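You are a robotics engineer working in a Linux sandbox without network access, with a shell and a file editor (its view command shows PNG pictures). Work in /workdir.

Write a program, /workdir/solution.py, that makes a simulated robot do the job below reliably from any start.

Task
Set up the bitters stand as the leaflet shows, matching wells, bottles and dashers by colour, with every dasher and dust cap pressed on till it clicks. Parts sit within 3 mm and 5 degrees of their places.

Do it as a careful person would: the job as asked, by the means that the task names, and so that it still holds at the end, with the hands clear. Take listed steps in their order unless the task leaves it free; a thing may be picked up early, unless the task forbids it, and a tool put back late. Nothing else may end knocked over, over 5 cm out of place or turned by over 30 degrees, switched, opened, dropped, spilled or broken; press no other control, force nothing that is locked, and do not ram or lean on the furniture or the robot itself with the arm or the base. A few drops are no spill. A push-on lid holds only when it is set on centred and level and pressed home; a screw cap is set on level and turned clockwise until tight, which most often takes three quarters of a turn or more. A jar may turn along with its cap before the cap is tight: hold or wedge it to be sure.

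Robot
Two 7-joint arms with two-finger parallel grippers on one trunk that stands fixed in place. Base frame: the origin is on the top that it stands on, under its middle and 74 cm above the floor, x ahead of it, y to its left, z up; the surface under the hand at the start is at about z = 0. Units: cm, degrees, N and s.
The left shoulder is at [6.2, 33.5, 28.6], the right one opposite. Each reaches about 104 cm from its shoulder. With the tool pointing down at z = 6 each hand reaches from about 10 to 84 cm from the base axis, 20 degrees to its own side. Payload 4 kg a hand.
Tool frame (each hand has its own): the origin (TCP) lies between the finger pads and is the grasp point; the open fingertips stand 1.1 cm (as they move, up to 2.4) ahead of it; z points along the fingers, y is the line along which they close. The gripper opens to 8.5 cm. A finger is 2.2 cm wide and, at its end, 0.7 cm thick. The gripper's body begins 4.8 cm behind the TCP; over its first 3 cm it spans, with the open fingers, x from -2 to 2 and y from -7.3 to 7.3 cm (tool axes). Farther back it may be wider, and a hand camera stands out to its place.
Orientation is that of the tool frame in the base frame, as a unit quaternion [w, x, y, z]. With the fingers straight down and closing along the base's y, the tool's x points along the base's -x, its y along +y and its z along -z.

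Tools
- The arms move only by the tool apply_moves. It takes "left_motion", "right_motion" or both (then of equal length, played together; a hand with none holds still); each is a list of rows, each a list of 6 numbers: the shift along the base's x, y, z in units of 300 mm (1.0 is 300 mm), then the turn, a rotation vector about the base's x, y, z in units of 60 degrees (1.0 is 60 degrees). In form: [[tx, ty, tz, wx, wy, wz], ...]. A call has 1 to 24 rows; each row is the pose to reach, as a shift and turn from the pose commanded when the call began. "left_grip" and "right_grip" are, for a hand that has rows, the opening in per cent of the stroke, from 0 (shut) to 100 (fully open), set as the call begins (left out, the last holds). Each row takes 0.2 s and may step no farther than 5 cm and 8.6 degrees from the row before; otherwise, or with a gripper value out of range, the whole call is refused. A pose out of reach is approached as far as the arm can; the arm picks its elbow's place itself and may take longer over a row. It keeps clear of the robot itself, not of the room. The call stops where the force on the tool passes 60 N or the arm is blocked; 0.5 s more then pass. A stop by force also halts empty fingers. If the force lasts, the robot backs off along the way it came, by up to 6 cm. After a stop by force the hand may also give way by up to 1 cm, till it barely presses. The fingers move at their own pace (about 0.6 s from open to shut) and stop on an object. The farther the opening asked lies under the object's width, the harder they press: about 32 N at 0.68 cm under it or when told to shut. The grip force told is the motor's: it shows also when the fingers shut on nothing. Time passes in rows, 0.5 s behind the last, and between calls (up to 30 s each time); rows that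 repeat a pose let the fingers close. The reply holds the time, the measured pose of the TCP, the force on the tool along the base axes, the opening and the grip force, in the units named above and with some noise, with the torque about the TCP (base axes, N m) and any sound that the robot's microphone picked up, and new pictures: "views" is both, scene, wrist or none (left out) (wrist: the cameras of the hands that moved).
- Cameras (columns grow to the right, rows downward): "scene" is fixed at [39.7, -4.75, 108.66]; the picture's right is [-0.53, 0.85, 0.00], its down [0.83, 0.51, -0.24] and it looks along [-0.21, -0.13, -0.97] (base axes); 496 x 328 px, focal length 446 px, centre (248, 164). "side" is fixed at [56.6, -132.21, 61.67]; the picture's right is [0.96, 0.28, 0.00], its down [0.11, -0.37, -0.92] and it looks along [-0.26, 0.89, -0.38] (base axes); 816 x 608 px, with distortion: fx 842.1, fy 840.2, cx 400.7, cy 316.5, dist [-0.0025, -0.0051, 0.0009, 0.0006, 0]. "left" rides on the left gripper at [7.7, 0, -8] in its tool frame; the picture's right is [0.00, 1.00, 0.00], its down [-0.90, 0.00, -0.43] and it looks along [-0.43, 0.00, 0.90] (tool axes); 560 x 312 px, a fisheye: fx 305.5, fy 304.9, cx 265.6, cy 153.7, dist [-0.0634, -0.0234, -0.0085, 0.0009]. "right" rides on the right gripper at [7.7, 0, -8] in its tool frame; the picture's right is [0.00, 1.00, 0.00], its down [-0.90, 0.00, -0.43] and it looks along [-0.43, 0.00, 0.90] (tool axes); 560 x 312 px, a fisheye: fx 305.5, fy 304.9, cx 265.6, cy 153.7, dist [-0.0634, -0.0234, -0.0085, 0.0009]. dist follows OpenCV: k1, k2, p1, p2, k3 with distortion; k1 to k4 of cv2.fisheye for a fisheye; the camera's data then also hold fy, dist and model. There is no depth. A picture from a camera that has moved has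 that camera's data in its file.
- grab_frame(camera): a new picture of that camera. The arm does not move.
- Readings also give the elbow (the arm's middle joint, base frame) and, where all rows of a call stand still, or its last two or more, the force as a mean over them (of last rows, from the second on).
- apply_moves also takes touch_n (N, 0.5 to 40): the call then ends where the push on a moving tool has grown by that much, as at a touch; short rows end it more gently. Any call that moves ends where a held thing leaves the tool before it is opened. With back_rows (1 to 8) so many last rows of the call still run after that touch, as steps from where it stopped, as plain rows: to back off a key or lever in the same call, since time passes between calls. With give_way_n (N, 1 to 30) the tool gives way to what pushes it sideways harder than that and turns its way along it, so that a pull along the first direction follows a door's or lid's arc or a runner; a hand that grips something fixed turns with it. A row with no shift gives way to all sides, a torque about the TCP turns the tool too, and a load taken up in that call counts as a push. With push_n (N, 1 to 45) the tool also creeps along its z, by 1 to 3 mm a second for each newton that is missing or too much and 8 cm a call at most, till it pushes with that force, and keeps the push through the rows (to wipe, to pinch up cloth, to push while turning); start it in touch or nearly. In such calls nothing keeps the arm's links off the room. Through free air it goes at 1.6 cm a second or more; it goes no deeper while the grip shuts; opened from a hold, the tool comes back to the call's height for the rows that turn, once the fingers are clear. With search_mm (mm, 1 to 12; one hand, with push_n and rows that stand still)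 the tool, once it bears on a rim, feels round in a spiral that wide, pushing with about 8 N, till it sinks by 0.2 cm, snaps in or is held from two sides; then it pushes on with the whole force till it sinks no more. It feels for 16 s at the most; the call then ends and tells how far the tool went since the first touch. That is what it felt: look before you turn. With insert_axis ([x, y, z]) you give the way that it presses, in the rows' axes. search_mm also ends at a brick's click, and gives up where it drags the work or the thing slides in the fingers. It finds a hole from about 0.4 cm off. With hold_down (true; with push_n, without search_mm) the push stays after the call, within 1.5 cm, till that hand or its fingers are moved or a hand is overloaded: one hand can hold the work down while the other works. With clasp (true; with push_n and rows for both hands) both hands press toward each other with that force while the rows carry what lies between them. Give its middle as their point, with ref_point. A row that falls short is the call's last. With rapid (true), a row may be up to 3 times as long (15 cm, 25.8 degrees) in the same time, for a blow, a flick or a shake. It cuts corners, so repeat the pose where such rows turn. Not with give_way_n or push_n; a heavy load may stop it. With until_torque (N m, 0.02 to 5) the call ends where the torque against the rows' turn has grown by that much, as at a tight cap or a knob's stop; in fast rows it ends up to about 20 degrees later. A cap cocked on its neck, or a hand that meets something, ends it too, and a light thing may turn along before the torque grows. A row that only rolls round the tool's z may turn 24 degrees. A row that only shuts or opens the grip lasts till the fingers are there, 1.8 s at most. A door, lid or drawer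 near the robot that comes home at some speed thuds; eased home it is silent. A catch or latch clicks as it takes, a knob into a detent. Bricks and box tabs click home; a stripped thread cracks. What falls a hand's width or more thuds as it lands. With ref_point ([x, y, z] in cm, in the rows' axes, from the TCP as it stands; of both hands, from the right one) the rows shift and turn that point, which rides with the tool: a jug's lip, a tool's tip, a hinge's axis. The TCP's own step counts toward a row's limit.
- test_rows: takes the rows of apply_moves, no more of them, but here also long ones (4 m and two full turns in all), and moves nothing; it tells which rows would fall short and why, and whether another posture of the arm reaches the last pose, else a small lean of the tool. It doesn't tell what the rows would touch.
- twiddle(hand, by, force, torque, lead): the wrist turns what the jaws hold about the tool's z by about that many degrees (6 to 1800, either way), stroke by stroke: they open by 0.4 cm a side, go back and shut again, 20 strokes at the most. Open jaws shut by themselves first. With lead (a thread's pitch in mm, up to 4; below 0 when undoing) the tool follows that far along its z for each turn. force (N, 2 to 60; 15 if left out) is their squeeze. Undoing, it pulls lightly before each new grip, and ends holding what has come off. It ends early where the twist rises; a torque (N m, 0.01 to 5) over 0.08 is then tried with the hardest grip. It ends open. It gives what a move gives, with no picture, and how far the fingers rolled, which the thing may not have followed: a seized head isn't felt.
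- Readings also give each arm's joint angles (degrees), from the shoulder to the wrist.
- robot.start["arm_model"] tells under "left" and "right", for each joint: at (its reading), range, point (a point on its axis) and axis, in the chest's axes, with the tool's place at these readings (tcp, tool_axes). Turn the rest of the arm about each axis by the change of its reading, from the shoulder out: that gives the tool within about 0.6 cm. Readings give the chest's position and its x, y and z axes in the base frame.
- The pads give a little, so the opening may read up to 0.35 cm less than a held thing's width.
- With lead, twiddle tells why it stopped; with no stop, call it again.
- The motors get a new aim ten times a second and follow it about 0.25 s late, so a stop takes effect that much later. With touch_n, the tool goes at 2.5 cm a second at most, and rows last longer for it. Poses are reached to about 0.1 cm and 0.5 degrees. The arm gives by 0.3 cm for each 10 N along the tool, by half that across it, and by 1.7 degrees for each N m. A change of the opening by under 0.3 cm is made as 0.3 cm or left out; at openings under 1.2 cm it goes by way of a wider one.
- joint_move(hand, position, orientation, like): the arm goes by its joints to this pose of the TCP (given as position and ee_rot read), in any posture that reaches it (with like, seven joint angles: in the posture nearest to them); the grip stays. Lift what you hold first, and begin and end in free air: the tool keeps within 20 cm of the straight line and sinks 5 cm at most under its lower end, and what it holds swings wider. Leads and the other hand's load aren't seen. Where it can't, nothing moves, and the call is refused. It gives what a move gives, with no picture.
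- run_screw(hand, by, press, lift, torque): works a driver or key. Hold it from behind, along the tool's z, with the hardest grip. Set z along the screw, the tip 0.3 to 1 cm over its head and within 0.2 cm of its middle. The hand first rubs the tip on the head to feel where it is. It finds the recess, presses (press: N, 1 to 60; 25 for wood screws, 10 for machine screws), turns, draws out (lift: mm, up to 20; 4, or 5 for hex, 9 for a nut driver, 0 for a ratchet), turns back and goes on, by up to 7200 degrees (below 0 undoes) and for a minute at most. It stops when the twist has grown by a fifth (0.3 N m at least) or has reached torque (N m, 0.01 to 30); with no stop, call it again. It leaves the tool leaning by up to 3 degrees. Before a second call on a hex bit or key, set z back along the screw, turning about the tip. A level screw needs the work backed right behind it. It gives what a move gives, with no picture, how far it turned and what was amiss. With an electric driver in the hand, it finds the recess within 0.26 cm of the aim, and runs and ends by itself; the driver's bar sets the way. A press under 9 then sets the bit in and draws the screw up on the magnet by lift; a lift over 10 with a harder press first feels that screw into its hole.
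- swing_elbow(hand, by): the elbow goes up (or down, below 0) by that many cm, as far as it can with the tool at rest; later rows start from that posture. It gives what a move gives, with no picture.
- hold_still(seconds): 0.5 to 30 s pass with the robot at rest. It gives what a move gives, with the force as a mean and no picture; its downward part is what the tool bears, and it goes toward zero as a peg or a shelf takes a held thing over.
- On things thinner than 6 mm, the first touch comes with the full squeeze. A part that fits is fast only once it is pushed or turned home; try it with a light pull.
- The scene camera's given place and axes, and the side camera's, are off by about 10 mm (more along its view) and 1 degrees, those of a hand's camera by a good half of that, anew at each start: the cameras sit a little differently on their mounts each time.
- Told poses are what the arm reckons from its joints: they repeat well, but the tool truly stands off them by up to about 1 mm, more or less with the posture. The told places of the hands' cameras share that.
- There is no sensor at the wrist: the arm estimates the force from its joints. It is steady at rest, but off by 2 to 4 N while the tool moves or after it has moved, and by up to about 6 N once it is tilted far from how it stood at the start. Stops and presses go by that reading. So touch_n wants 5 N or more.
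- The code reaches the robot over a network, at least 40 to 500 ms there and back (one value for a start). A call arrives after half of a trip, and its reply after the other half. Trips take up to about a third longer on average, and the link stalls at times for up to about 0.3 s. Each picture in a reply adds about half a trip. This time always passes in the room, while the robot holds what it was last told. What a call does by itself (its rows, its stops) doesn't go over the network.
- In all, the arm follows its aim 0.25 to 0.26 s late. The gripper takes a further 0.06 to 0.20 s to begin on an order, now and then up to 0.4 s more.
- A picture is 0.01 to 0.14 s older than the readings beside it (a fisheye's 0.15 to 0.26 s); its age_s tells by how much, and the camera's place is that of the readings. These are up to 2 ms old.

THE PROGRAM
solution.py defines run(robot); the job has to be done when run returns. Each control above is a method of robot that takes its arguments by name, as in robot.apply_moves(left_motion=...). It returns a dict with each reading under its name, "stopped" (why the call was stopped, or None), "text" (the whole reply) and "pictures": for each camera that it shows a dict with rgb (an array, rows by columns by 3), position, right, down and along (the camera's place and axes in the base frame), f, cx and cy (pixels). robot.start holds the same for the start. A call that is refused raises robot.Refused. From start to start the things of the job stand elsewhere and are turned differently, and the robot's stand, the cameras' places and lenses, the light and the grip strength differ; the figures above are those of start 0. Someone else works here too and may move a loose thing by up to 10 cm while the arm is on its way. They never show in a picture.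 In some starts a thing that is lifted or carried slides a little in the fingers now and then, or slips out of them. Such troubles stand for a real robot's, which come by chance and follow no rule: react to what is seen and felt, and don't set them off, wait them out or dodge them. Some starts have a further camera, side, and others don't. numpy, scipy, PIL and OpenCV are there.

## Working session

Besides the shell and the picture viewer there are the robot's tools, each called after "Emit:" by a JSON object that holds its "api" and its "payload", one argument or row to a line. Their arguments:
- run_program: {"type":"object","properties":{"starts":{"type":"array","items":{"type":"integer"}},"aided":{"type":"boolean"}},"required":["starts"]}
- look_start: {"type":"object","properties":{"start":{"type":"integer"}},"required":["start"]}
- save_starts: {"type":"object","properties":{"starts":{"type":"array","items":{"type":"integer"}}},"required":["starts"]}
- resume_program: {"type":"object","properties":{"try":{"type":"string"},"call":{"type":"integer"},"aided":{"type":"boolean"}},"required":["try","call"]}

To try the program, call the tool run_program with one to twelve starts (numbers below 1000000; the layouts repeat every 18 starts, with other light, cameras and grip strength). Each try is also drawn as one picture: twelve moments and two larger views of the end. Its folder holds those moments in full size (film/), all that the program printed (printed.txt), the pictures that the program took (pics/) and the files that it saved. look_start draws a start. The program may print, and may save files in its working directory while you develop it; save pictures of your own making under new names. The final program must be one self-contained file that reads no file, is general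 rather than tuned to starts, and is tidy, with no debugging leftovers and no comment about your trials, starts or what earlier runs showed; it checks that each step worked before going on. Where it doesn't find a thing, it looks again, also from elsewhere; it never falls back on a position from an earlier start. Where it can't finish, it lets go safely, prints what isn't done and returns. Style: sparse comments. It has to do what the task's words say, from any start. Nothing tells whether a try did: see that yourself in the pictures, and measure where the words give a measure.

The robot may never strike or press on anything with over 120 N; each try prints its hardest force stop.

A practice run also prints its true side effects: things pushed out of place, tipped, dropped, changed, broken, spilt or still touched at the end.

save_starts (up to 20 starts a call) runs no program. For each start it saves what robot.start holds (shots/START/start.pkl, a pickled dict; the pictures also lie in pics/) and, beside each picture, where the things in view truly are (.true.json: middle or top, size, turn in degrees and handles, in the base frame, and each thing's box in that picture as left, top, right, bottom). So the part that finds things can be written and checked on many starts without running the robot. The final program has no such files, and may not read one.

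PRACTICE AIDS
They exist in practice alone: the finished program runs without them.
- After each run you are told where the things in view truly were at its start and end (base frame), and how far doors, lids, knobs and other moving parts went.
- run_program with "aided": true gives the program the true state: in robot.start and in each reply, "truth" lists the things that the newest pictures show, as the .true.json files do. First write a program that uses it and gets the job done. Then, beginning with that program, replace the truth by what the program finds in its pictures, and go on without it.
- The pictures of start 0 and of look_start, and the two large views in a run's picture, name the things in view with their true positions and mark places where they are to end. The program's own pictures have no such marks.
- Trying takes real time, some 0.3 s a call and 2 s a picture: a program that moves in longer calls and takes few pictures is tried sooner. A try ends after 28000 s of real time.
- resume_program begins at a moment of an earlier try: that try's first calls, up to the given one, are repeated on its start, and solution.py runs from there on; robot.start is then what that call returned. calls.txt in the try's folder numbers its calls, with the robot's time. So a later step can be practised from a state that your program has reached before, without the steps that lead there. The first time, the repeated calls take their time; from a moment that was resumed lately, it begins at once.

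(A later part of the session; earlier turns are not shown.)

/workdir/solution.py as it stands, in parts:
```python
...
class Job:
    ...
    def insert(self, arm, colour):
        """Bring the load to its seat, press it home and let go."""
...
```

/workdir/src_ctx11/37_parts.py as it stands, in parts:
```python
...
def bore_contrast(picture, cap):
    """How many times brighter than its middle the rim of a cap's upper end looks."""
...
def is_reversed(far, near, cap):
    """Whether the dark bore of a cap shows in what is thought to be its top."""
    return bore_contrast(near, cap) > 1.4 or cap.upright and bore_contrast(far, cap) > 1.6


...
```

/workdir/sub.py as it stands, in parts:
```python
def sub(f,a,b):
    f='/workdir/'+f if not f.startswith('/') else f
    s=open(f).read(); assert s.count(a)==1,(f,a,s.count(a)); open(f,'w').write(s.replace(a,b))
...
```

```bash
cd /workdir && cat > /tmp/fix12.py <<'EOF'
import sys
sys.path.insert(0,'/workdir')
from sub import sub
sub('src/37_parts.py',
'''    return bore_contrast(near, cap) > 1.4 or cap.upright and bore_contrast(far, cap) > 1.6
''',
'''    from_above = bore_contrast(far, cap) if cap.upright else 1.0
    return from_above > 1.6 or from_above > 0.9 and bore_contrast(near, cap) > 1.4
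''')
EOF
cat sub.py; ./py /tmp/fix12.py; python3 build.py final; diff solution.py final_v5.py.bak; sed -n 1,420p solution.py
```

```text
def sub(f,a,b):
    f='/workdir/'+f if not f.startswith('/') else f
    s=open(f).read(); assert s.count(a)==1,(f,a,s.count(a)); open(f,'w').write(s.replace(a,b))
def between(f,a,b,new):
    f='/workdir/'+f if not f.startswith('/') else f
    s=open(f).read(); i=s.index(a); j=s.index(b,i) if b else len(s); open(f,'w').write(s[:i]+new+s[j:])
915,916c915
<     from_above = bore_contrast(far, cap) if cap.upright else 1.0
<     return from_above > 1.6 or from_above > 0.9 and bore_contrast(near, cap) > 1.4
---
>     return bore_contrast(near, cap) > 1.4 or cap.upright and bore_contrast(far, cap) > 1.6
"""Sets up the bitters stand: bottles into their wells, then the dashers, then the dust caps.

Lengths are in cm, angles in degrees. A pose of the tool is (x, y, z, yaw, tilt).
"""
import contextlib
import itertools
from dataclasses import dataclass, field, replace
from functools import cache, cached_property, partial

import cv2
import numpy as np
from scipy import ndimage, optimize, spatial
from scipy.spatial.transform import Rotation

UP = np.array([0.0, 0.0, 1.0])
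STROKE = 8.5
SHUT = 0.35  # an opening under this holds nothing
FINGERTIP = 2.4  # how far the shut fingertips stand ahead of the TCP
MOST_SETBACKS = 6  # in a row
MOST_SHIFTS = 8
MOST_TILT = 62
SURE = 0.66  # the merit of a match that leaves no doubt
COLOURS = ("red", "green", "yellow", "purple")
WELLS = np.array([-11.1, -3.7, 3.7, 11.1])
STAND = np.array([29.6, 7.4, 4.2])
BLOCK = np.array([21.8, 4.8, 2.0])
HOLES = np.array([-8.7, -2.9, 2.9, 8.7])
LEAFLET = np.array([42.0, 19.3, 26.5])


class Trouble(Exception):
    """A step did not work."""


class NoWay(Trouble):
    """An arm has no free way to a pose."""


class Rethink(Exception):
    """A part is in another posture than the plan was made for."""


@dataclass(frozen=True)
class Kind:
    name: str
    skin: tuple  # (height, radius, height, radius, material) of its pieces; no material: its own colour
    balls: tuple  # (height, radius) of balls that enclose it
    radius: float  # of its widest piece
    middle: float  # height of the middle of that piece
    hold: float  # height at which the pads take it
    depth: float  # how far that place lies ahead of the TCP
    width: float  # what the opening reads there
    slide: float  # how far it can slide down between the pads before it falls
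    seat: float  # height of its foot when it is home
    entry: float  # how far it sinks from the rim to the seat
    play: float  # how far off centre it still goes in
    least: float  # the least merit with which it is found on the table
    match: float  # what its colours and outlines score at the least when it is home
    rests: tuple = (0.0,)  # heights at which its foot may stand at first

    @property
    def height(self):
        return self.skin[-1][2]


BOTTLE = Kind("bottle",
              skin=((0.8, 2.35, 7.9, 2.35, None), (8.5, 2.35, 10.7, 1.1, "glass"), (10.7, 1.1, 13.5, 1.1, "glass")),
              balls=((2, 2.6), (4, 2.6), (6, 2.6), (7.6, 2.6), (9.6, 1.9), (11.2, 1.4), (12.6, 1.5)),
              radius=2.35, middle=4.4, hold=12.3, depth=1.05, width=2.37, slide=2.45,
              seat=1.2, entry=3.0, play=0.15, least=0.4, match=0.5)
DASHER = Kind("dasher",
              skin=((1.4, 0.75, 1.4, 1.35, None), (1.4, 1.35, 2.5, 1.35, None), (2.5, 1.35, 2.5, 0.95, None),
                    (2.5, 0.95, 3.5, 0.34, "steel"), (3.5, 0.34, 5.9, 0.34, "steel")),
              balls=((0.7, 0.95), (1.95, 1.45), (3.5, 0.6), (4.5, 0.55), (5.5, 0.55)),
              radius=1.35, middle=1.95, hold=1.95, depth=1.7, width=2.62, slide=1.25,
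              seat=13.3, entry=1.4, play=0.1, least=0.53, match=0.85, rests=(0.0, 0.6))
CAP = Kind("dust cap",
           skin=((0.0, 0.0, 0.0, 0.64, None), (0.0, 0.64, 2.1, 0.64, None), (2.1, 0.64, 2.1, 0.0, None)),
           balls=((0.55, 0.8), (1.55, 0.8)),
           radius=0.64, middle=1.05, hold=1.2, depth=1.7, width=1.28, slide=1.55,
           seat=17.8, entry=1.4, play=0.07, least=SURE, match=0.95)
KINDS = (BOTTLE, DASHER, CAP)


@dataclass(eq=False)
class Part:
    kind: Kind
    colour: str
    foot: np.ndarray
    axis: np.ndarray = field(default_factory=UP.copy)

    def __str__(self):
        return f"{self.colour} {self.kind.name}"

    @property
    def upright(self):
        return self.axis[2] > 0.9

    @property
    def in_block(self):
        return self.kind is DASHER and self.upright and 0.3 < self.foot[2] < 1.0

    @property
    def ground(self):
        """The height of what it rests on."""
        bottom = (self.balls() @ [0, 0, 1, -1]).min()
        return BLOCK[2] if self.in_block else max(top for top in (0, BLOCK[2], STAND[2]) if top < max(bottom + 0.9, 1))

    @property
    def lying(self):
        return abs(self.axis[2]) < 0.9

    @property
    def endwise(self):
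        """For a part given in the tool frame: whether the pads are on its two ends."""
        return abs(self.axis[1]) > 0.7

    @property
    def width(self):
        """For a part given in the tool frame: how far it keeps the pads apart."""
        if self.kind is BOTTLE and length(self.centre) < 5:
            return 2 * BOTTLE.radius
        return self.kind.height if self.endwise else self.kind.width

    @property
    def centre(self):
        return self.at(self.kind.middle)

    def at(self, height):
        return self.foot + np.multiply.outer(height, self.axis)

    def reversed(self, height):
        """The part turned end for end about the point at a height."""
        return replace(self, foot=self.at(2 * height), axis=-self.axis)

    def turned(self, angle):
        """The part turned about the upright through its centre."""
        axis = rotation(angle * UP) @ self.axis
        return replace(self, foot=self.centre - self.kind.middle * axis, axis=axis)

    def balls(self):
        heights, radii = np.transpose(self.kind.balls)
        return np.c_[self.at(heights), radii]


def length(v):
    return np.linalg.norm(v, axis=-1)


def unit(v):
    return v / np.maximum(length(v), 1e-9)[..., None]


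def dot(a, b):
    return np.sum(a * b, -1)


def heading(deg):
    a = np.radians(deg)
    return np.stack([np.cos(a), np.sin(a), 0 * a], -1)


def bearing(v):
    return np.degrees(np.arctan2(v[..., 1], v[..., 0]))


def angle_about(axis, a, b):
    return np.degrees(np.arctan2(dot(np.cross(a, b), axis), dot(a, b)))


def grid(*ranges):
    return np.stack(np.meshgrid(*ranges, indexing="ij"), -1).reshape(-1, len(ranges)).astype(float)


def gap_to(balls, points):
    """How far points lie from the nearest ball, seen from above."""
    distances, nearest = spatial.KDTree(balls[:, :2]).query(points[..., :2], 4)
    return (distances - balls[nearest, 3]).min(-1)


def gap_between(a, b):
    return (length(a[:, None, :3] - b[:, :3]) - a[:, 3:] - b[:, 3]).min()


def placed(place, points):
    """Points given in the frame of a place (x, y, yaw), in the base frame; many places give many sets."""
    place, points = np.asarray(place, float)[..., None, :], np.asarray(points, float)
    along = heading(place[..., 2])
    return (place * [1, 1, 0] + points[:, :1] * along + points[:, 1:2] * np.cross(UP, along)
            + points[:, 2:] * UP)


def attitude(poses):
    """Tool axes as columns. The camera looks along the yaw; a positive tilt raises its side."""
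    h, tilt = heading(poses[..., 3]), np.radians(poses[..., 4:])
    c, s = np.cos(tilt), np.sin(tilt)
    return np.stack([s * UP - c * h, np.cross(UP, h), -s * h - c * UP], -1)


def shifted(pose, by):
    return pose + np.r_[by, 0, 0]


def drawn_back(pose, by):
    return shifted(pose, -by * attitude(pose)[:, 2])


def apart(a, b):
    """How far two poses are from each other, with ten degrees for a cm."""
    return length((a - b) * [1, 1, 1, 0.1, 0.1])


def rotvec(matrix):
    return Rotation.from_matrix(matrix).as_rotvec(degrees=True)


def rotation(vec):
    return Rotation.from_rotvec(vec, degrees=True).as_matrix()


def between(poses, step, turn=7.8):
    """Poses along a chain of straight legs, without the first, eased in and out."""
    poses = np.array(poses, float)
    legs = np.diff(poses, axis=0)
    rows = np.r_[0, np.cumsum(np.maximum(length(legs[:, :3]) / step, length(legs[:, 3:]) / turn) + 1e-6)]
    count = int(np.ceil(rows[-1])) + (2 if rows[-1] > 2 else 0)
    ramp = np.minimum(np.arange(1, count + 1), np.arange(count, 0, -1))
    marks = np.cumsum(np.minimum(ramp, 3))
    return np.stack([np.interp(marks / marks[-1] * rows[-1], rows, p) for p in poses.T], -1)


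class Arm:
    """One arm, kept in its elbow-up posture."""

    def __init__(self, robot, name):
        self.robot, self.name = robot, name
        self.reply = start = robot.start
        model = start["arm_model"][name]
        points = np.array(model["point"]) @ np.array(start["chest axes"]) + start["chest position"]
        self.shoulder = points[1]
        self.upper = length(points[3] - points[1])
        self.fore = length(points[5] - points[3])
        self.hand = length(np.subtract(model["tcp"], model["point"][5]))
        self.sense = -np.sign(np.dot(model["axis"][6], model["tool_axes"][2]))
        self.mount = np.zeros(6)  # how the camera sits off its told place
        self.gain = np.ones(3)  # what takes out the camera's colour cast
        self.load = None  # the part in the fingers, in the tool frame
        self.stride = 40  # how far the wrist may turn in one call, for that swings the elbow aside
        self.clicks = 0
        self.bumps = []  # poses at which it met something
        self.sync()

    def read(self, what):
        return np.array(self.reply[f"{self.name}_{what}"])

    @property
    def tcp(self):
        return self.read("position")

    @property
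    def axes(self):
        return Rotation.from_quat(np.roll(self.read("ee_rot"), -1)).as_matrix()

    @property
    def opening(self):
        return float(self.read("opening"))

    def carried(self):
        return replace(self.load, foot=self.tcp + self.axes @ self.load.foot, axis=self.axes @ self.load.axis)

    def sync(self):
        """Take the measured pose for the commanded one."""
        self.aim, self.aim_axes = self.tcp, self.axes
        yaw = bearing(self.axes[:, 1]) - 90
        self.pose = np.r_[self.tcp, yaw, np.degrees(np.arctan2(self.axes[2, 0], -self.axes[2, 2]))]
        wound = self.azimuth(self.pose) + 180 + self.sense * self.read("joint angles")[6]
        self.pose[3] += 360 * np.round((wound - yaw) / 360)

    def wrist(self, poses):
        return poses[..., :3] - self.hand * attitude(poses)[..., 2]

    def azimuth(self, poses):
        return bearing(self.wrist(poses) - self.shoulder)

    def unwound(self, poses):
        """The same poses with the yaw that the last joint can turn to."""
        poses = np.array(poses, float)
        azimuth = self.azimuth(poses)
        poses[..., 3] = azimuth + (poses[..., 3] - azimuth) % 360
        return poses

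    def elbow(self, poses):
        span = self.wrist(poses) - self.shoulder
        d = length(span)[..., None]
        along = (self.upper ** 2 - self.fore ** 2 + d ** 2) / (2 * d)
        out = np.sqrt(np.maximum(self.upper ** 2 - along ** 2, 0))
        return self.shoulder + along * span / d + out * unit(UP - span * span[..., 2:] / d ** 2)

    def joints(self, poses):
        wrist, elbow, axes = self.wrist(poses), self.elbow(poses), attitude(poses)
        span, upper, fore = wrist - self.shoulder, elbow - self.shoulder, unit(wrist - elbow)
        across, hinge = unit(np.cross(UP, span)), unit(np.cross(fore, axes[..., 2]))
        return np.array([self.sense * bearing(span), angle_about(across, UP, upper), 0 * span[..., 0],
                         angle_about(across, upper, fore), -self.sense * angle_about(fore, across, hinge),
                         angle_about(hinge, fore, axes[..., 2]),
                         -self.sense * angle_about(axes[..., 2], -hinge, axes[..., 1])])

    def slack(self, poses):
        """How far inside its range the arm is at each pose, in degrees or the like."""
        turn, lean, _, fold, swivel, bend, twist = self.joints(poses)
        reach = length(self.wrist(poses) - self.shoulder)
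        return np.min([150 - abs(turn), 3 * (lean - 5), 2 * (141 - fold), 4 * (self.upper + self.fore - 2 - reach),
                       75 - abs(swivel), bend - 18, 113 - bend, 160 - abs(twist)], 0)

    def lifted(self, pose, height=0.0):
        """The pose raised to a height, and drawn in or out as far as the reach needs it."""
        pose = np.r_[pose[:2], max(height, pose[2]), pose[3:]]
        outward = heading(self.azimuth(pose))
        tries = np.array([shifted(pose, d * outward) for d in sorted(range(-24, 13, 2), key=abs)])
        return tries[np.argmax(self.slack(tries) > 0)]

    def untangle(self):
        """Come back from a posture with the upper arm turned round."""
        if self.read("joint angles")[1] > 0:
            return
        try:
            self.reply = self.robot.joint_move(hand=self.name, position=self.tcp.tolist(),
                                               orientation=self.read("ee_rot").tolist(),
                                               like=self.joints(self.pose).tolist())
        except self.robot.Refused as refusal:
            print(f"The {self.name} arm keeps its posture: {refusal}")
        self.sync()

    def lift_elbow(self):
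        if length(self.read("elbow") - self.elbow(self.pose)) > 4.5:
            with contextlib.suppress(self.robot.Refused):
                self.reply = self.robot.swing_elbow(hand=self.name, by=20)

    def rows(self, poses):
        turns = rotvec(attitude(poses) @ self.aim_axes.T)
        for last, turn in zip(turns, turns[1:]):
            if length(turn - last) > 180:
                turn -= 360 * unit(turn)
        return {f"{self.name}_motion": np.c_[(poses[:, :3] - self.aim) / 30, turns / 60].tolist()}

    def can_follow(self, path):
        marks = np.linspace(0, len(path) - 1, min(len(path), 24)).round().astype(int)
        try:
            return "fall short" not in self.robot.test_rows(**self.rows(path[marks]))["text"]
        except self.robot.Refused:
            return True

    def send(self, poses, grip=None, pressing=False, **options):
        """Run one call; tells whether it came to its end without a touch."""
        if grip is not None:
            options[f"{self.name}_grip"] = float(np.clip(grip / STROKE * 100, 0, 100))
        try:
            self.reply = self.robot.apply_moves(**self.rows(poses), **options)
        except self.robot.Refused as refusal:
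            raise Trouble(f"a move of the {self.name} arm was refused: {refusal}") from refusal
        stopped, lines = self.reply["stopped"], self.reply["text"].splitlines()
        self.clicks += any(line.startswith("heard") and "snap" in line for line in lines)
        if self.load and self.opening < SHUT or "left the tool" in str(stopped):
            raise Trouble(f"the {self.load or 'load'} slipped out of the fingers")
        leant = next((line for line in lines if self.name in line and "leant on" in line), None)
        if stopped and "as much as was asked" in stopped and not leant:
            self.pose = poses[np.argmin(abs(poses[:, 2] - self.tcp[2]))].copy()
            self.pose[2] = self.tcp[2]
            self.aim, self.aim_axes = self.pose[:3] - 0.025 * self.push() * UP, attitude(self.pose)
            return False
        miss, twist = self.tcp - poses[-1, :3], rotvec(self.axes @ attitude(poses[-1]).T)
        if leant or stopped or not pressing and (length(miss) > 0.8 or length(twist) > 2.5):
            self.back_off(np.vstack([self.pose, poses]))
            raise NoWay(f"the {self.name} arm did not get there: {leant or stopped or 'it fell short'}")
        self.pose = poses[-1].copy()
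        self.aim, self.aim_axes = self.pose[:3].copy(), attitude(self.pose)
        if not pressing:
            self.aim += 0.3 * miss
            self.aim_axes = rotation(0.3 * twist) @ self.aim_axes
        return True

    def back_off(self, way):
        """Go back along a way on which the arm met something."""
        self.sync()
        self.bumps.append(self.pose.copy())
        passed = max(np.argmin(apart(way, self.pose)), 1)
        path = between([self.pose, *way[:passed][::-1]], 3.0)
        with contextlib.suppress(self.robot.Refused):
            for rows in np.array_split(path, len(path) // 24 + 1):
                self.reply = self.robot.apply_moves(**self.rows(rows))
                self.sync()

    def push(self):
        return float(self.read("contact_force")[2])

    def follow(self, path, grip=None, **options):
        path = np.vstack([path, path[-1]])
        turn = abs(np.diff(np.c_[path[:, 3] - self.azimuth(path), path[:, 4]], axis=0)).sum()
        for rows in np.array_split(path, int(np.ceil(max(len(path) / 24, turn / self.stride)))):
            if not self.send(rows, grip, **options):
                return False
            if turn > 10:
                self.lift_elbow()
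            grip = None
        return True

    def move(self, pose, step=3.0, **options):
        return self.follow(between([self.pose, pose], step), **options)

    def grip(self, opening, **options):
        self.send(np.array([self.pose] * 3), grip=opening, **options)

    def lower(self, pose, force, step):
        """Go to a pose with care; tells whether the tool met something on the way."""
        count = int(length(pose[:3] - self.pose[:3]) / step) + 1
        return not self.follow(np.linspace(self.pose, pose, count + 1)[1:], touch_n=force, pressing=True)


WOOD = np.array([140.0, 115.0, 88.0])
```

```bash
cd /workdir && python3 -m py_compile solution.py && cp solution.py final_v6.py.bak
```

```text
(no output)
```

Emit:
{"api": "run_program", "payload": {
  "starts": [264,265,266,267,272,273,274,277],
  "aided": false
}}

```text
start 264: the program ran to its end; ended at 874 s after 544 calls; force stops 0; side effects: none; picture: runs/060_start264/film.png
truly, at the start (base frame, cm): bitters stand middle [36.0, -15.5, 2.1], turned -84.0 degrees; red bitters bottle middle [11.7, 5.8, 6.8], turned -86.0 degrees; green bitters bottle middle [39.8, 22.5, 6.8], turned -61.0 degrees; yellow bitters bottle middle [12.2, 18.0, 6.8], turned 106.0 degrees; purple bitters bottle middle [26.1, 5.0, 6.8], turned 4.0 degrees; red dasher middle [26.3, -32.8, 1.4], turned -92.0 degrees; dust cap middle [32.9, -41.8, 1.1], turned 75.0 degrees; green dasher middle [28.1, -21.2, 1.4], turned -60.0 degrees; dust cap middle [38.8, -39.7, 1.1], turned 58.0 degrees; yellow dasher middle [28.7, -37.6, 3.0], turned 50.0 degrees; dust cap middle [46.2, -44.7, 1.1], turned -178.0 degrees; purple dasher middle [18.6, -29.4, 3.6], turned 86.0 degrees; dust cap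 middle [27.3, -49.2, 1.1], turned -24.0 degrees; nozzle middle [36.3, -68.6, 2.5], turned 172.0 degrees; nozzle rest middle [36.3, -69.5, 0.7], turned -90.0 degrees; blue button middle [27.6, -64.0, 0.9], turned -90.0 degrees
truly, at the end (base frame, cm): bitters stand middle [36.0, -15.5, 2.1], turned -84.0 degrees; red bitters bottle middle [34.8, -4.5, 8.0], turned -71.0 degrees; green bitters bottle middle [35.6, -11.9, 8.0], turned -61.0 degrees; yellow bitters bottle middle [36.5, -19.2, 8.0], turned 106.0 degrees; purple bitters bottle middle [37.2, -26.5, 8.0], turned 5.0 degrees; red dasher middle [34.8, -4.5, 16.3], turned -40.0 degrees; dust cap middle [36.5, -19.2, 18.9], turned 90.0 degrees; green dasher middle [35.6, -11.9, 16.3], turned -108.0 degrees; dust cap middle [37.2, -26.5, 18.9], turned 103.0 degrees; yellow dasher middle [36.5, -19.2, 16.3], turned 51.0 degrees; dust cap middle [35.6, -11.9, 18.9], turned -147.0 degrees; purple dasher middle [37.2, -26.5, 16.3], turned 86.0 degrees; dust cap middle [34.8, -4.5, 18.9], turned -24.0 degrees

start 265: the program ran to its end; ended at 745 s after 464 calls; force stops 0; side effects: none; picture: runs/060_start265/film.png
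truly, at the start (base frame, cm): bitters stand middle [41.0, 3.8, 2.1], turned -92.0 degrees; red bitters bottle middle [24.7, 28.2, 6.8], turned -90.0 degrees; green bitters bottle middle [30.2, 38.1, 6.8], turned -137.0 degrees; yellow bitters bottle middle [15.3, 28.1, 6.8], turned 150.0 degrees; purple bitters bottle middle [29.3, 15.7, 6.8], turned -171.0 degrees; red dasher middle [10.6, -10.8, 3.6], turned 92.0 degrees; dust cap middle [32.7, -20.3, 1.1], turned 89.0 degrees; green dasher middle [10.2, 0.7, 3.6], turned 92.0 degrees; dust cap middle [21.7, -17.2, 1.1], turned 126.0 degrees; yellow dasher middle [23.1, -34.7, 3.0], turned 146.0 degrees; dust cap middle [36.7, -21.4, 1.1], turned 55.0 degrees; purple dasher middle [20.5, -9.7, 3.0], turned -82.0 degrees; dust cap middle [39.4, -16.8, 1.1], turned -12.0 degrees; leaflet middle [60.7, 2.9, 13.3], turned -93.0 degrees; nozzle middle [36.3, -48.6, 2.5], turned 172.0 degrees; nozzle rest middle [36.3, -49.5, 0.7], turned -90.0 degrees
truly, at the end (base frame, cm): bitters stand middle [41.0, 3.8, 2.1], turned -92.0 degrees; red bitters bottle middle [41.5, 15.0, 8.0], turned -90.0 degrees; green bitters bottle middle [41.1, 7.5, 8.0], turned -137.0 degrees; yellow bitters bottle middle [40.9, 0.1, 8.0], turned 150.0 degrees; purple bitters bottle middle [40.6, -7.2, 8.0], turned 174.0 degrees; red dasher middle [41.5, 15.0, 16.3], turned 152.0 degrees; dust cap middle [40.9, 0.1, 18.9], turned 89.0 degrees; green dasher middle [41.1, 7.5, 16.3], turned 92.0 degrees; dust cap middle [40.6, -7.2, 18.9], turned 123.0 degrees; yellow dasher middle [40.9, 0.1, 16.3], turned 71.0 degrees; dust cap middle [41.1, 7.5, 18.9], turned 56.0 degrees; purple dasher middle [40.6, -7.2, 16.3], turned -81.0 degrees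; dust cap middle [41.5, 15.0, 18.9], turned -12.0 degrees

start 266: the program ran to its end; ended at 840 s after 505 calls; force stops 0; side effects: none; picture: runs/060_start266/film.png
truly, at the start (base frame, cm): bitters stand middle [32.0, 11.8, 2.1], turned 89.0 degrees; red bitters bottle middle [2.7, 18.4, 6.8], turned 31.0 degrees; green bitters bottle middle [31.9, 39.0, 6.8], turned -139.0 degrees; yellow bitters bottle middle [23.2, 41.7, 6.8], turned -53.0 degrees; purple bitters bottle middle [12.8, 23.0, 6.8], turned 136.0 degrees; red dasher middle [15.1, -15.3, 3.6], turned 84.0 degrees; dust cap middle [35.6, -20.4, 1.1], turned 148.0 degrees; green dasher middle [9.7, 5.4, 3.0], turned 82.0 degrees; dust cap middle [26.4, -12.7, 1.1], turned -126.0 degrees; yellow dasher middle [16.5, -29.4, 1.3], turned 173.0 degrees; dust cap middle [24.4, -3.5, 1.1], turned 68.0 degrees; purple dasher middle [15.7, -9.5, 3.6], turned 84.0 degrees; dust cap middle [35.9, -11.4, 1.1], turned 168.0 degrees; leaflet middle [49.1, 15.7, 13.3], turned -85.0 degrees; drying block middle [15.4, -12.4, 1.0], turned -96.0 degrees; nozzle middle [31.3, -43.6, 2.5], turned 172.0 degrees
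truly, at the end (base frame, cm): bitters stand middle [32.0, 11.8, 2.1], turned 89.0 degrees; red bitters bottle middle [31.8, 0.8, 8.0], turned 31.0 degrees; green bitters bottle middle [32.0, 8.2, 8.0], turned -139.0 degrees; yellow bitters bottle middle [32.1, 15.5, 8.0], turned -37.0 degrees; purple bitters bottle middle [32.3, 23.0, 8.0], turned 136.0 degrees; red dasher middle [31.8, 0.8, 16.3], turned 84.0 degrees; dust cap middle [32.1, 15.5, 18.9], turned 178.0 degrees; green dasher middle [32.0, 8.2, 16.3], turned 81.0 degrees; dust cap middle [32.0, 8.2, 18.9], turned -127.0 degrees; yellow dasher middle [32.1, 15.5, 16.3], turned 120.0 degrees; dust cap middle [32.3, 23.0, 18.9], turned 83.0 degrees; purple dasher middle [32.3, 23.0, 16.3], turned 9.0 degrees; dust cap middle [31.8, 0.8, 18.9], turned 168.0 degrees

start 267: the program ran to its end; ended at 710 s after 450 calls; force stops 0; side effects: none; picture: runs/060_start267/film.png
truly, at the start (base frame, cm): bitters stand middle [38.2, -5.8, 2.1], turned -71.0 degrees; red bitters bottle middle [13.4, 9.3, 6.8], turned 33.0 degrees; green bitters bottle middle [42.2, 18.3, 6.8], turned -30.0 degrees; yellow bitters bottle middle [7.9, 23.4, 6.8], turned -79.0 degrees; purple bitters bottle middle [34.9, 17.1, 6.8], turned -88.0 degrees; red dasher middle [4.6, -24.6, 3.0], turned -72.0 degrees; dust cap middle [31.8, -27.7, 1.1], turned 90.0 degrees; green dasher middle [16.0, -11.6, 3.0], turned 170.0 degrees; dust cap middle [31.8, -34.5, 1.1], turned -129.0 degrees; yellow dasher middle [17.7, -25.0, 3.0], turned 87.0 degrees; dust cap middle [36.6, -24.8, 1.1], turned 96.0 degrees; purple dasher middle [23.6, -20.4, 3.6], turned 92.0 degrees; dust cap middle [43.3, -36.1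, 1.1], turned 9.0 degrees; nozzle middle [36.3, -58.6, 2.5], turned 172.0 degrees; nozzle rest middle [36.3, -59.5, 0.7], turned -90.0 degrees; blue button middle [27.6, -54.0, 0.9], turned -90.0 degrees
truly, at the end (base frame, cm): bitters stand middle [38.2, -5.9, 2.1], turned -71.0 degrees; red bitters bottle middle [34.6, 4.6, 8.0], turned 18.0 degrees; green bitters bottle middle [37.0, -2.3, 8.0], turned -45.0 degrees; yellow bitters bottle middle [39.4, -9.4, 8.0], turned -169.0 degrees; purple bitters bottle middle [42.0, -16.4, 8.0], turned -88.0 degrees; red dasher middle [34.6, 4.6, 16.3], turned 3.0 degrees; dust cap middle [37.0, -2.3, 18.9], turned 86.0 degrees; green dasher middle [37.0, -2.3, 16.3], turned 169.0 degrees; dust cap middle [39.4, -9.4, 18.9], turned -115.0 degrees; yellow dasher middle [39.4, -9.4, 16.3], turned 72.0 degrees; dust cap middle [34.6, 4.6, 18.9], turned 95.0 degrees; purple dasher middle [42.0, -16.4, 16.3], turned 92.0 degrees; dust cap middle [42.0, -16.4, 18.9], turned 8.0 degrees

start 272: the program ran to its end; ended at 782 s after 463 calls; force stops 0; side effects: none; picture: runs/060_start272/film.png
truly, at the start (base frame, cm): bitters stand middle [39.9, -2.1, 2.1], turned 90.0 degrees; red bitters bottle middle [28.3, 5.6, 6.8], turned 19.0 degrees; green bitters bottle middle [36.5, 23.6, 6.8], turned -39.0 degrees; yellow bitters bottle middle [14.8, 20.4, 6.8], turned 63.0 degrees; purple bitters bottle middle [24.5, 15.8, 6.8], turned 35.0 degrees; red dasher middle [8.7, -20.8, 3.0], turned 108.0 degrees; dust cap middle [27.3, -16.0, 1.1], turned 77.0 degrees; green dasher middle [25.3, -7.5, 3.0], turned 15.0 degrees; dust cap middle [42.8, -31.2, 1.1], turned 54.0 degrees; yellow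 dasher middle [15.6, -32.7, 3.0], turned -167.0 degrees; dust cap middle [41.0, -20.5, 1.1], turned 104.0 degrees; purple dasher middle [16.2, -13.3, 3.0], turned 33.0 degrees; dust cap middle [33.3, -29.2, 1.1], turned -86.0 degrees; leaflet middle [58.6, -5.5, 13.3], turned -85.0 degrees; nozzle middle [36.3, -58.6, 2.5], turned 172.0 degrees; nozzle rest middle [36.3, -59.5, 0.7], turned -90.0 degrees
truly, at the end (base frame, cm): bitters stand middle [39.9, -2.1, 2.1], turned 90.0 degrees; red bitters bottle middle [39.8, -13.2, 8.0], turned 18.0 degrees; green bitters bottle middle [40.0, -5.8, 8.0], turned -39.0 degrees; yellow bitters bottle middle [40.0, 1.6, 8.0], turned 63.0 degrees; purple bitters bottle middle [40.0, 9.0, 8.0], turned 34.0 degrees; red dasher middle [39.8, -13.2, 16.3], turned 108.0 degrees; dust cap middle [39.8, -13.2, 18.9], turned 77.0 degrees; green dasher middle [40.0, -5.8, 16.3], turned 14.0 degrees; dust cap middle [40.0, 1.6, 18.9], turned 69.0 degrees; yellow dasher middle [40.0, 1.6, 16.3], turned -137.0 degrees; dust cap middle [40.0, 9.0, 18.9], turned 104.0 degrees; purple dasher middle [40.0, 9.0, 16.3], turned 34.0 degrees; dust cap middle [40.0, -5.8, 18.9], turned -87.0 degrees

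start 273: the program ran to its end; ended at 1051 s after 484 calls; force stops 0; side effects: none; picture: runs/060_start273/film.png
truly, at the start (base frame, cm): bitters stand middle [32.0, -3.2, 2.1], turned -88.0 degrees; red bitters bottle middle [12.8, 13.1, 6.8], turned 125.0 degrees; green bitters bottle middle [26.7, 33.0, 6.8], turned 97.0 degrees; yellow bitters bottle middle [8.5, 24.3, 6.8], turned -171.0 degrees; purple bitters bottle middle [39.3, 19.9, 6.8], turned -46.0 degrees; red dasher middle [29.1, -22.8, 3.0], turned -155.0 degrees; dust cap middle [41.7, -18.9, 1.1], turned 123.0 degrees; green dasher middle [21.3, -9.8, 3.0], turned 75.0 degrees; dust cap middle [39.3, -36.8, 1.1], turned -154.0 degrees; yellow dasher middle [30.4, -34.9, 1.3], turned -91.0 degrees; dust cap middle [51.2, -22.6, 1.1], turned -123.0 degrees; purple dasher middle [16.1, -18.4, 3.0], turned 147.0 degrees; dust cap middle [37.4, -27.3, 1.1], turned -175.0 degrees; leaflet middle [58.5, 3.0, 13.3], turned -95.0 degrees; nozzle middle [36.3, -58.6, 2.5], turned 172.0 degrees; nozzle rest middle [36.3, -59.5, 0.7], turned -90.0 degrees
truly, at the end (base frame, cm): bitters stand middle [32.0, -3.2, 2.1], turned -88.0 degrees; red bitters bottle middle [31.5, 7.9, 8.0], turned 126.0 degrees; green bitters bottle middle [31.8, 0.6, 8.0], turned 97.0 degrees; yellow bitters bottle middle [32.3, -6.9, 8.0], turned -168.0 degrees; purple bitters bottle middle [32.6, -14.2, 8.0], turned -61.0 degrees; red dasher middle [31.5, 7.9, 16.3], turned -141.0 degrees; dust cap middle [31.5, 7.9, 18.9], turned 123.0 degrees; green dasher middle [31.8, 0.6, 16.3], turned 74.0 degrees; dust cap middle [31.8, 0.6, 18.9], turned -153.0 degrees; yellow dasher middle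 [32.3, -6.9, 16.3], turned 19.0 degrees; dust cap middle [32.6, -14.2, 18.9], turned -63.0 degrees; purple dasher middle [32.6, -14.2, 16.3], turned 146.0 degrees; dust cap middle [32.3, -6.9, 18.9], turned -180.0 degrees

start 274: the program ran to its end; ended at 753 s after 453 calls; force stops 0; side effects: none; picture: runs/060_start274/film.png
truly, at the start (base frame, cm): bitters stand middle [42.1, 0.7, 2.1], turned 93.0 degrees; red bitters bottle middle [18.2, 7.3, 6.8], turned 58.0 degrees; green bitters bottle middle [23.0, 21.3, 6.8], turned -77.0 degrees; yellow bitters bottle middle [27.4, 41.7, 6.8], turned 47.0 degrees; purple bitters bottle middle [29.9, 13.8, 6.8], turned 83.0 degrees; red dasher middle [16.5, -18.7, 3.0], turned -88.0 degrees; dust cap middle [27.6, -12.9, 1.1], turned -13.0 degrees; green dasher middle [11.0, 6.8, 3.0], turned -71.0 degrees; dust cap middle [44.8, -18.6, 1.1], turned 43.0 degrees; yellow dasher middle [28.3, -28.5, 3.0], turned -99.0 degrees; dust cap middle [32.9, -10.2, 1.1], turned 83.0 degrees; purple dasher middle [27.5, -2.6, 3.0], turned 49.0 degrees; dust cap middle [42.6, -32.9, 1.1], turned -53.0 degrees; leaflet middle [59.1, 3.9, 13.3], turned -92.0 degrees; drying block middle [22.3, -17.0, 1.0], turned -90.0 degrees; nozzle middle [36.3, -48.6, 2.5], turned 172.0 degrees
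truly, at the end (base frame, cm): bitters stand middle [42.1, 0.7, 2.1], turned 93.0 degrees; red bitters bottle middle [42.8, -10.4, 8.0], turned 59.0 degrees; green bitters bottle middle [42.3, -3.0, 8.0], turned -77.0 degrees; yellow bitters bottle middle [41.9, 4.5, 8.0], turned 63.0 degrees; purple bitters bottle middle [41.4, 11.8, 8.0], turned 83.0 degrees; red dasher middle [42.8, -10.4, 16.3], turned -88.0 degrees; dust cap middle [42.8, -10.4, 18.9], turned -15.0 degrees; green dasher middle [42.3, -3.0, 16.3], turned -71.0 degrees; dust cap middle [41.4, 11.8, 18.9], turned 41.0 degrees; yellow dasher middle [41.9, 4.5, 16.3], turned -99.0 degrees; dust cap middle [42.3, -3.0, 18.9], turned 84.0 degrees; purple dasher middle [41.4, 11.8, 16.3], turned 49.0 degrees; dust cap middle [41.9, 4.5, 18.9], turned -38.0 degrees

start 277: the program ran to its end; ended at 912 s after 492 calls; force stops 0; side effects: none; picture: runs/060_start277/film.png
truly, at the start (base frame, cm): bitters stand middle [31.6, -3.4, 2.1], turned -94.0 degrees; red bitters bottle middle [8.6, 9.1, 6.8], turned -8.0 degrees; green bitters bottle middle [31.4, 35.1, 6.8], turned -18.0 degrees; yellow bitters bottle middle [20.6, 30.7, 6.8], turned 70.0 degrees; purple bitters bottle middle [27.2, 19.2, 6.8], turned 111.0 degrees; red dasher middle [22.3, -19.9, 3.6], turned 90.0 degrees; dust cap middle [38.9, -14.1, 1.1], turned -127.0 degrees; green dasher middle [15.9, -8.5, 3.0], turned 96.0 degrees; dust cap middle [28.6, -24.4, 1.1], turned -123.0 degrees; yellow dasher middle [13.8, -28.1, 1.3], turned -97.0 degrees; dust cap middle [51.4, -16.2, 1.1], turned 70.0 degrees; purple dasher middle [13.3, -15.4, 3.0], turned -148.0 degrees; dust cap middle [43.6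, -19.3, 1.1], turned 83.0 degrees; leaflet middle [49.7, 15.1, 13.3], turned -91.0 degrees; nozzle middle [36.3, -48.6, 2.5], turned 172.0 degrees; nozzle rest middle [36.3, -49.5, 0.7], turned -90.0 degrees
truly, at the end (base frame, cm): bitters stand middle [31.6, -3.4, 2.1], turned -94.0 degrees; red bitters bottle middle [32.4, 7.6, 8.0], turned 22.0 degrees; green bitters bottle middle [31.8, 0.4, 8.0], turned -15.0 degrees; yellow bitters bottle middle [31.4, -7.1, 8.0], turned 71.0 degrees; purple bitters bottle middle [30.9, -14.5, 8.0], turned 115.0 degrees; red dasher middle [32.4, 7.6, 16.3], turned 90.0 degrees; dust cap middle [31.4, -7.1, 18.9], turned -127.0 degrees; green dasher middle [31.8, 0.4, 16.3], turned 110.0 degrees; dust cap middle [30.9, -14.5, 18.9], turned -108.0 degrees; yellow dasher middle [31.4, -7.1, 16.3], turned 109.0 degrees; dust cap middle [32.4, 7.6, 18.9], turned 47.0 degrees; purple dasher middle [30.9, -14.5, 16.3], turned -149.0 degrees; dust cap middle [31.8, 0.4, 18.9], turned 87.0 degrees
```

```bash
cd /workdir; for d in runs/060_*; do echo "== $d"; cat $d/printed.txt | cut -c1-220; done
```

```text
== runs/060_start264
== runs/060_start265
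== runs/060_start266
== runs/060_start267
== runs/060_start272
== runs/060_start273
== runs/060_start274
== runs/060_start277
```

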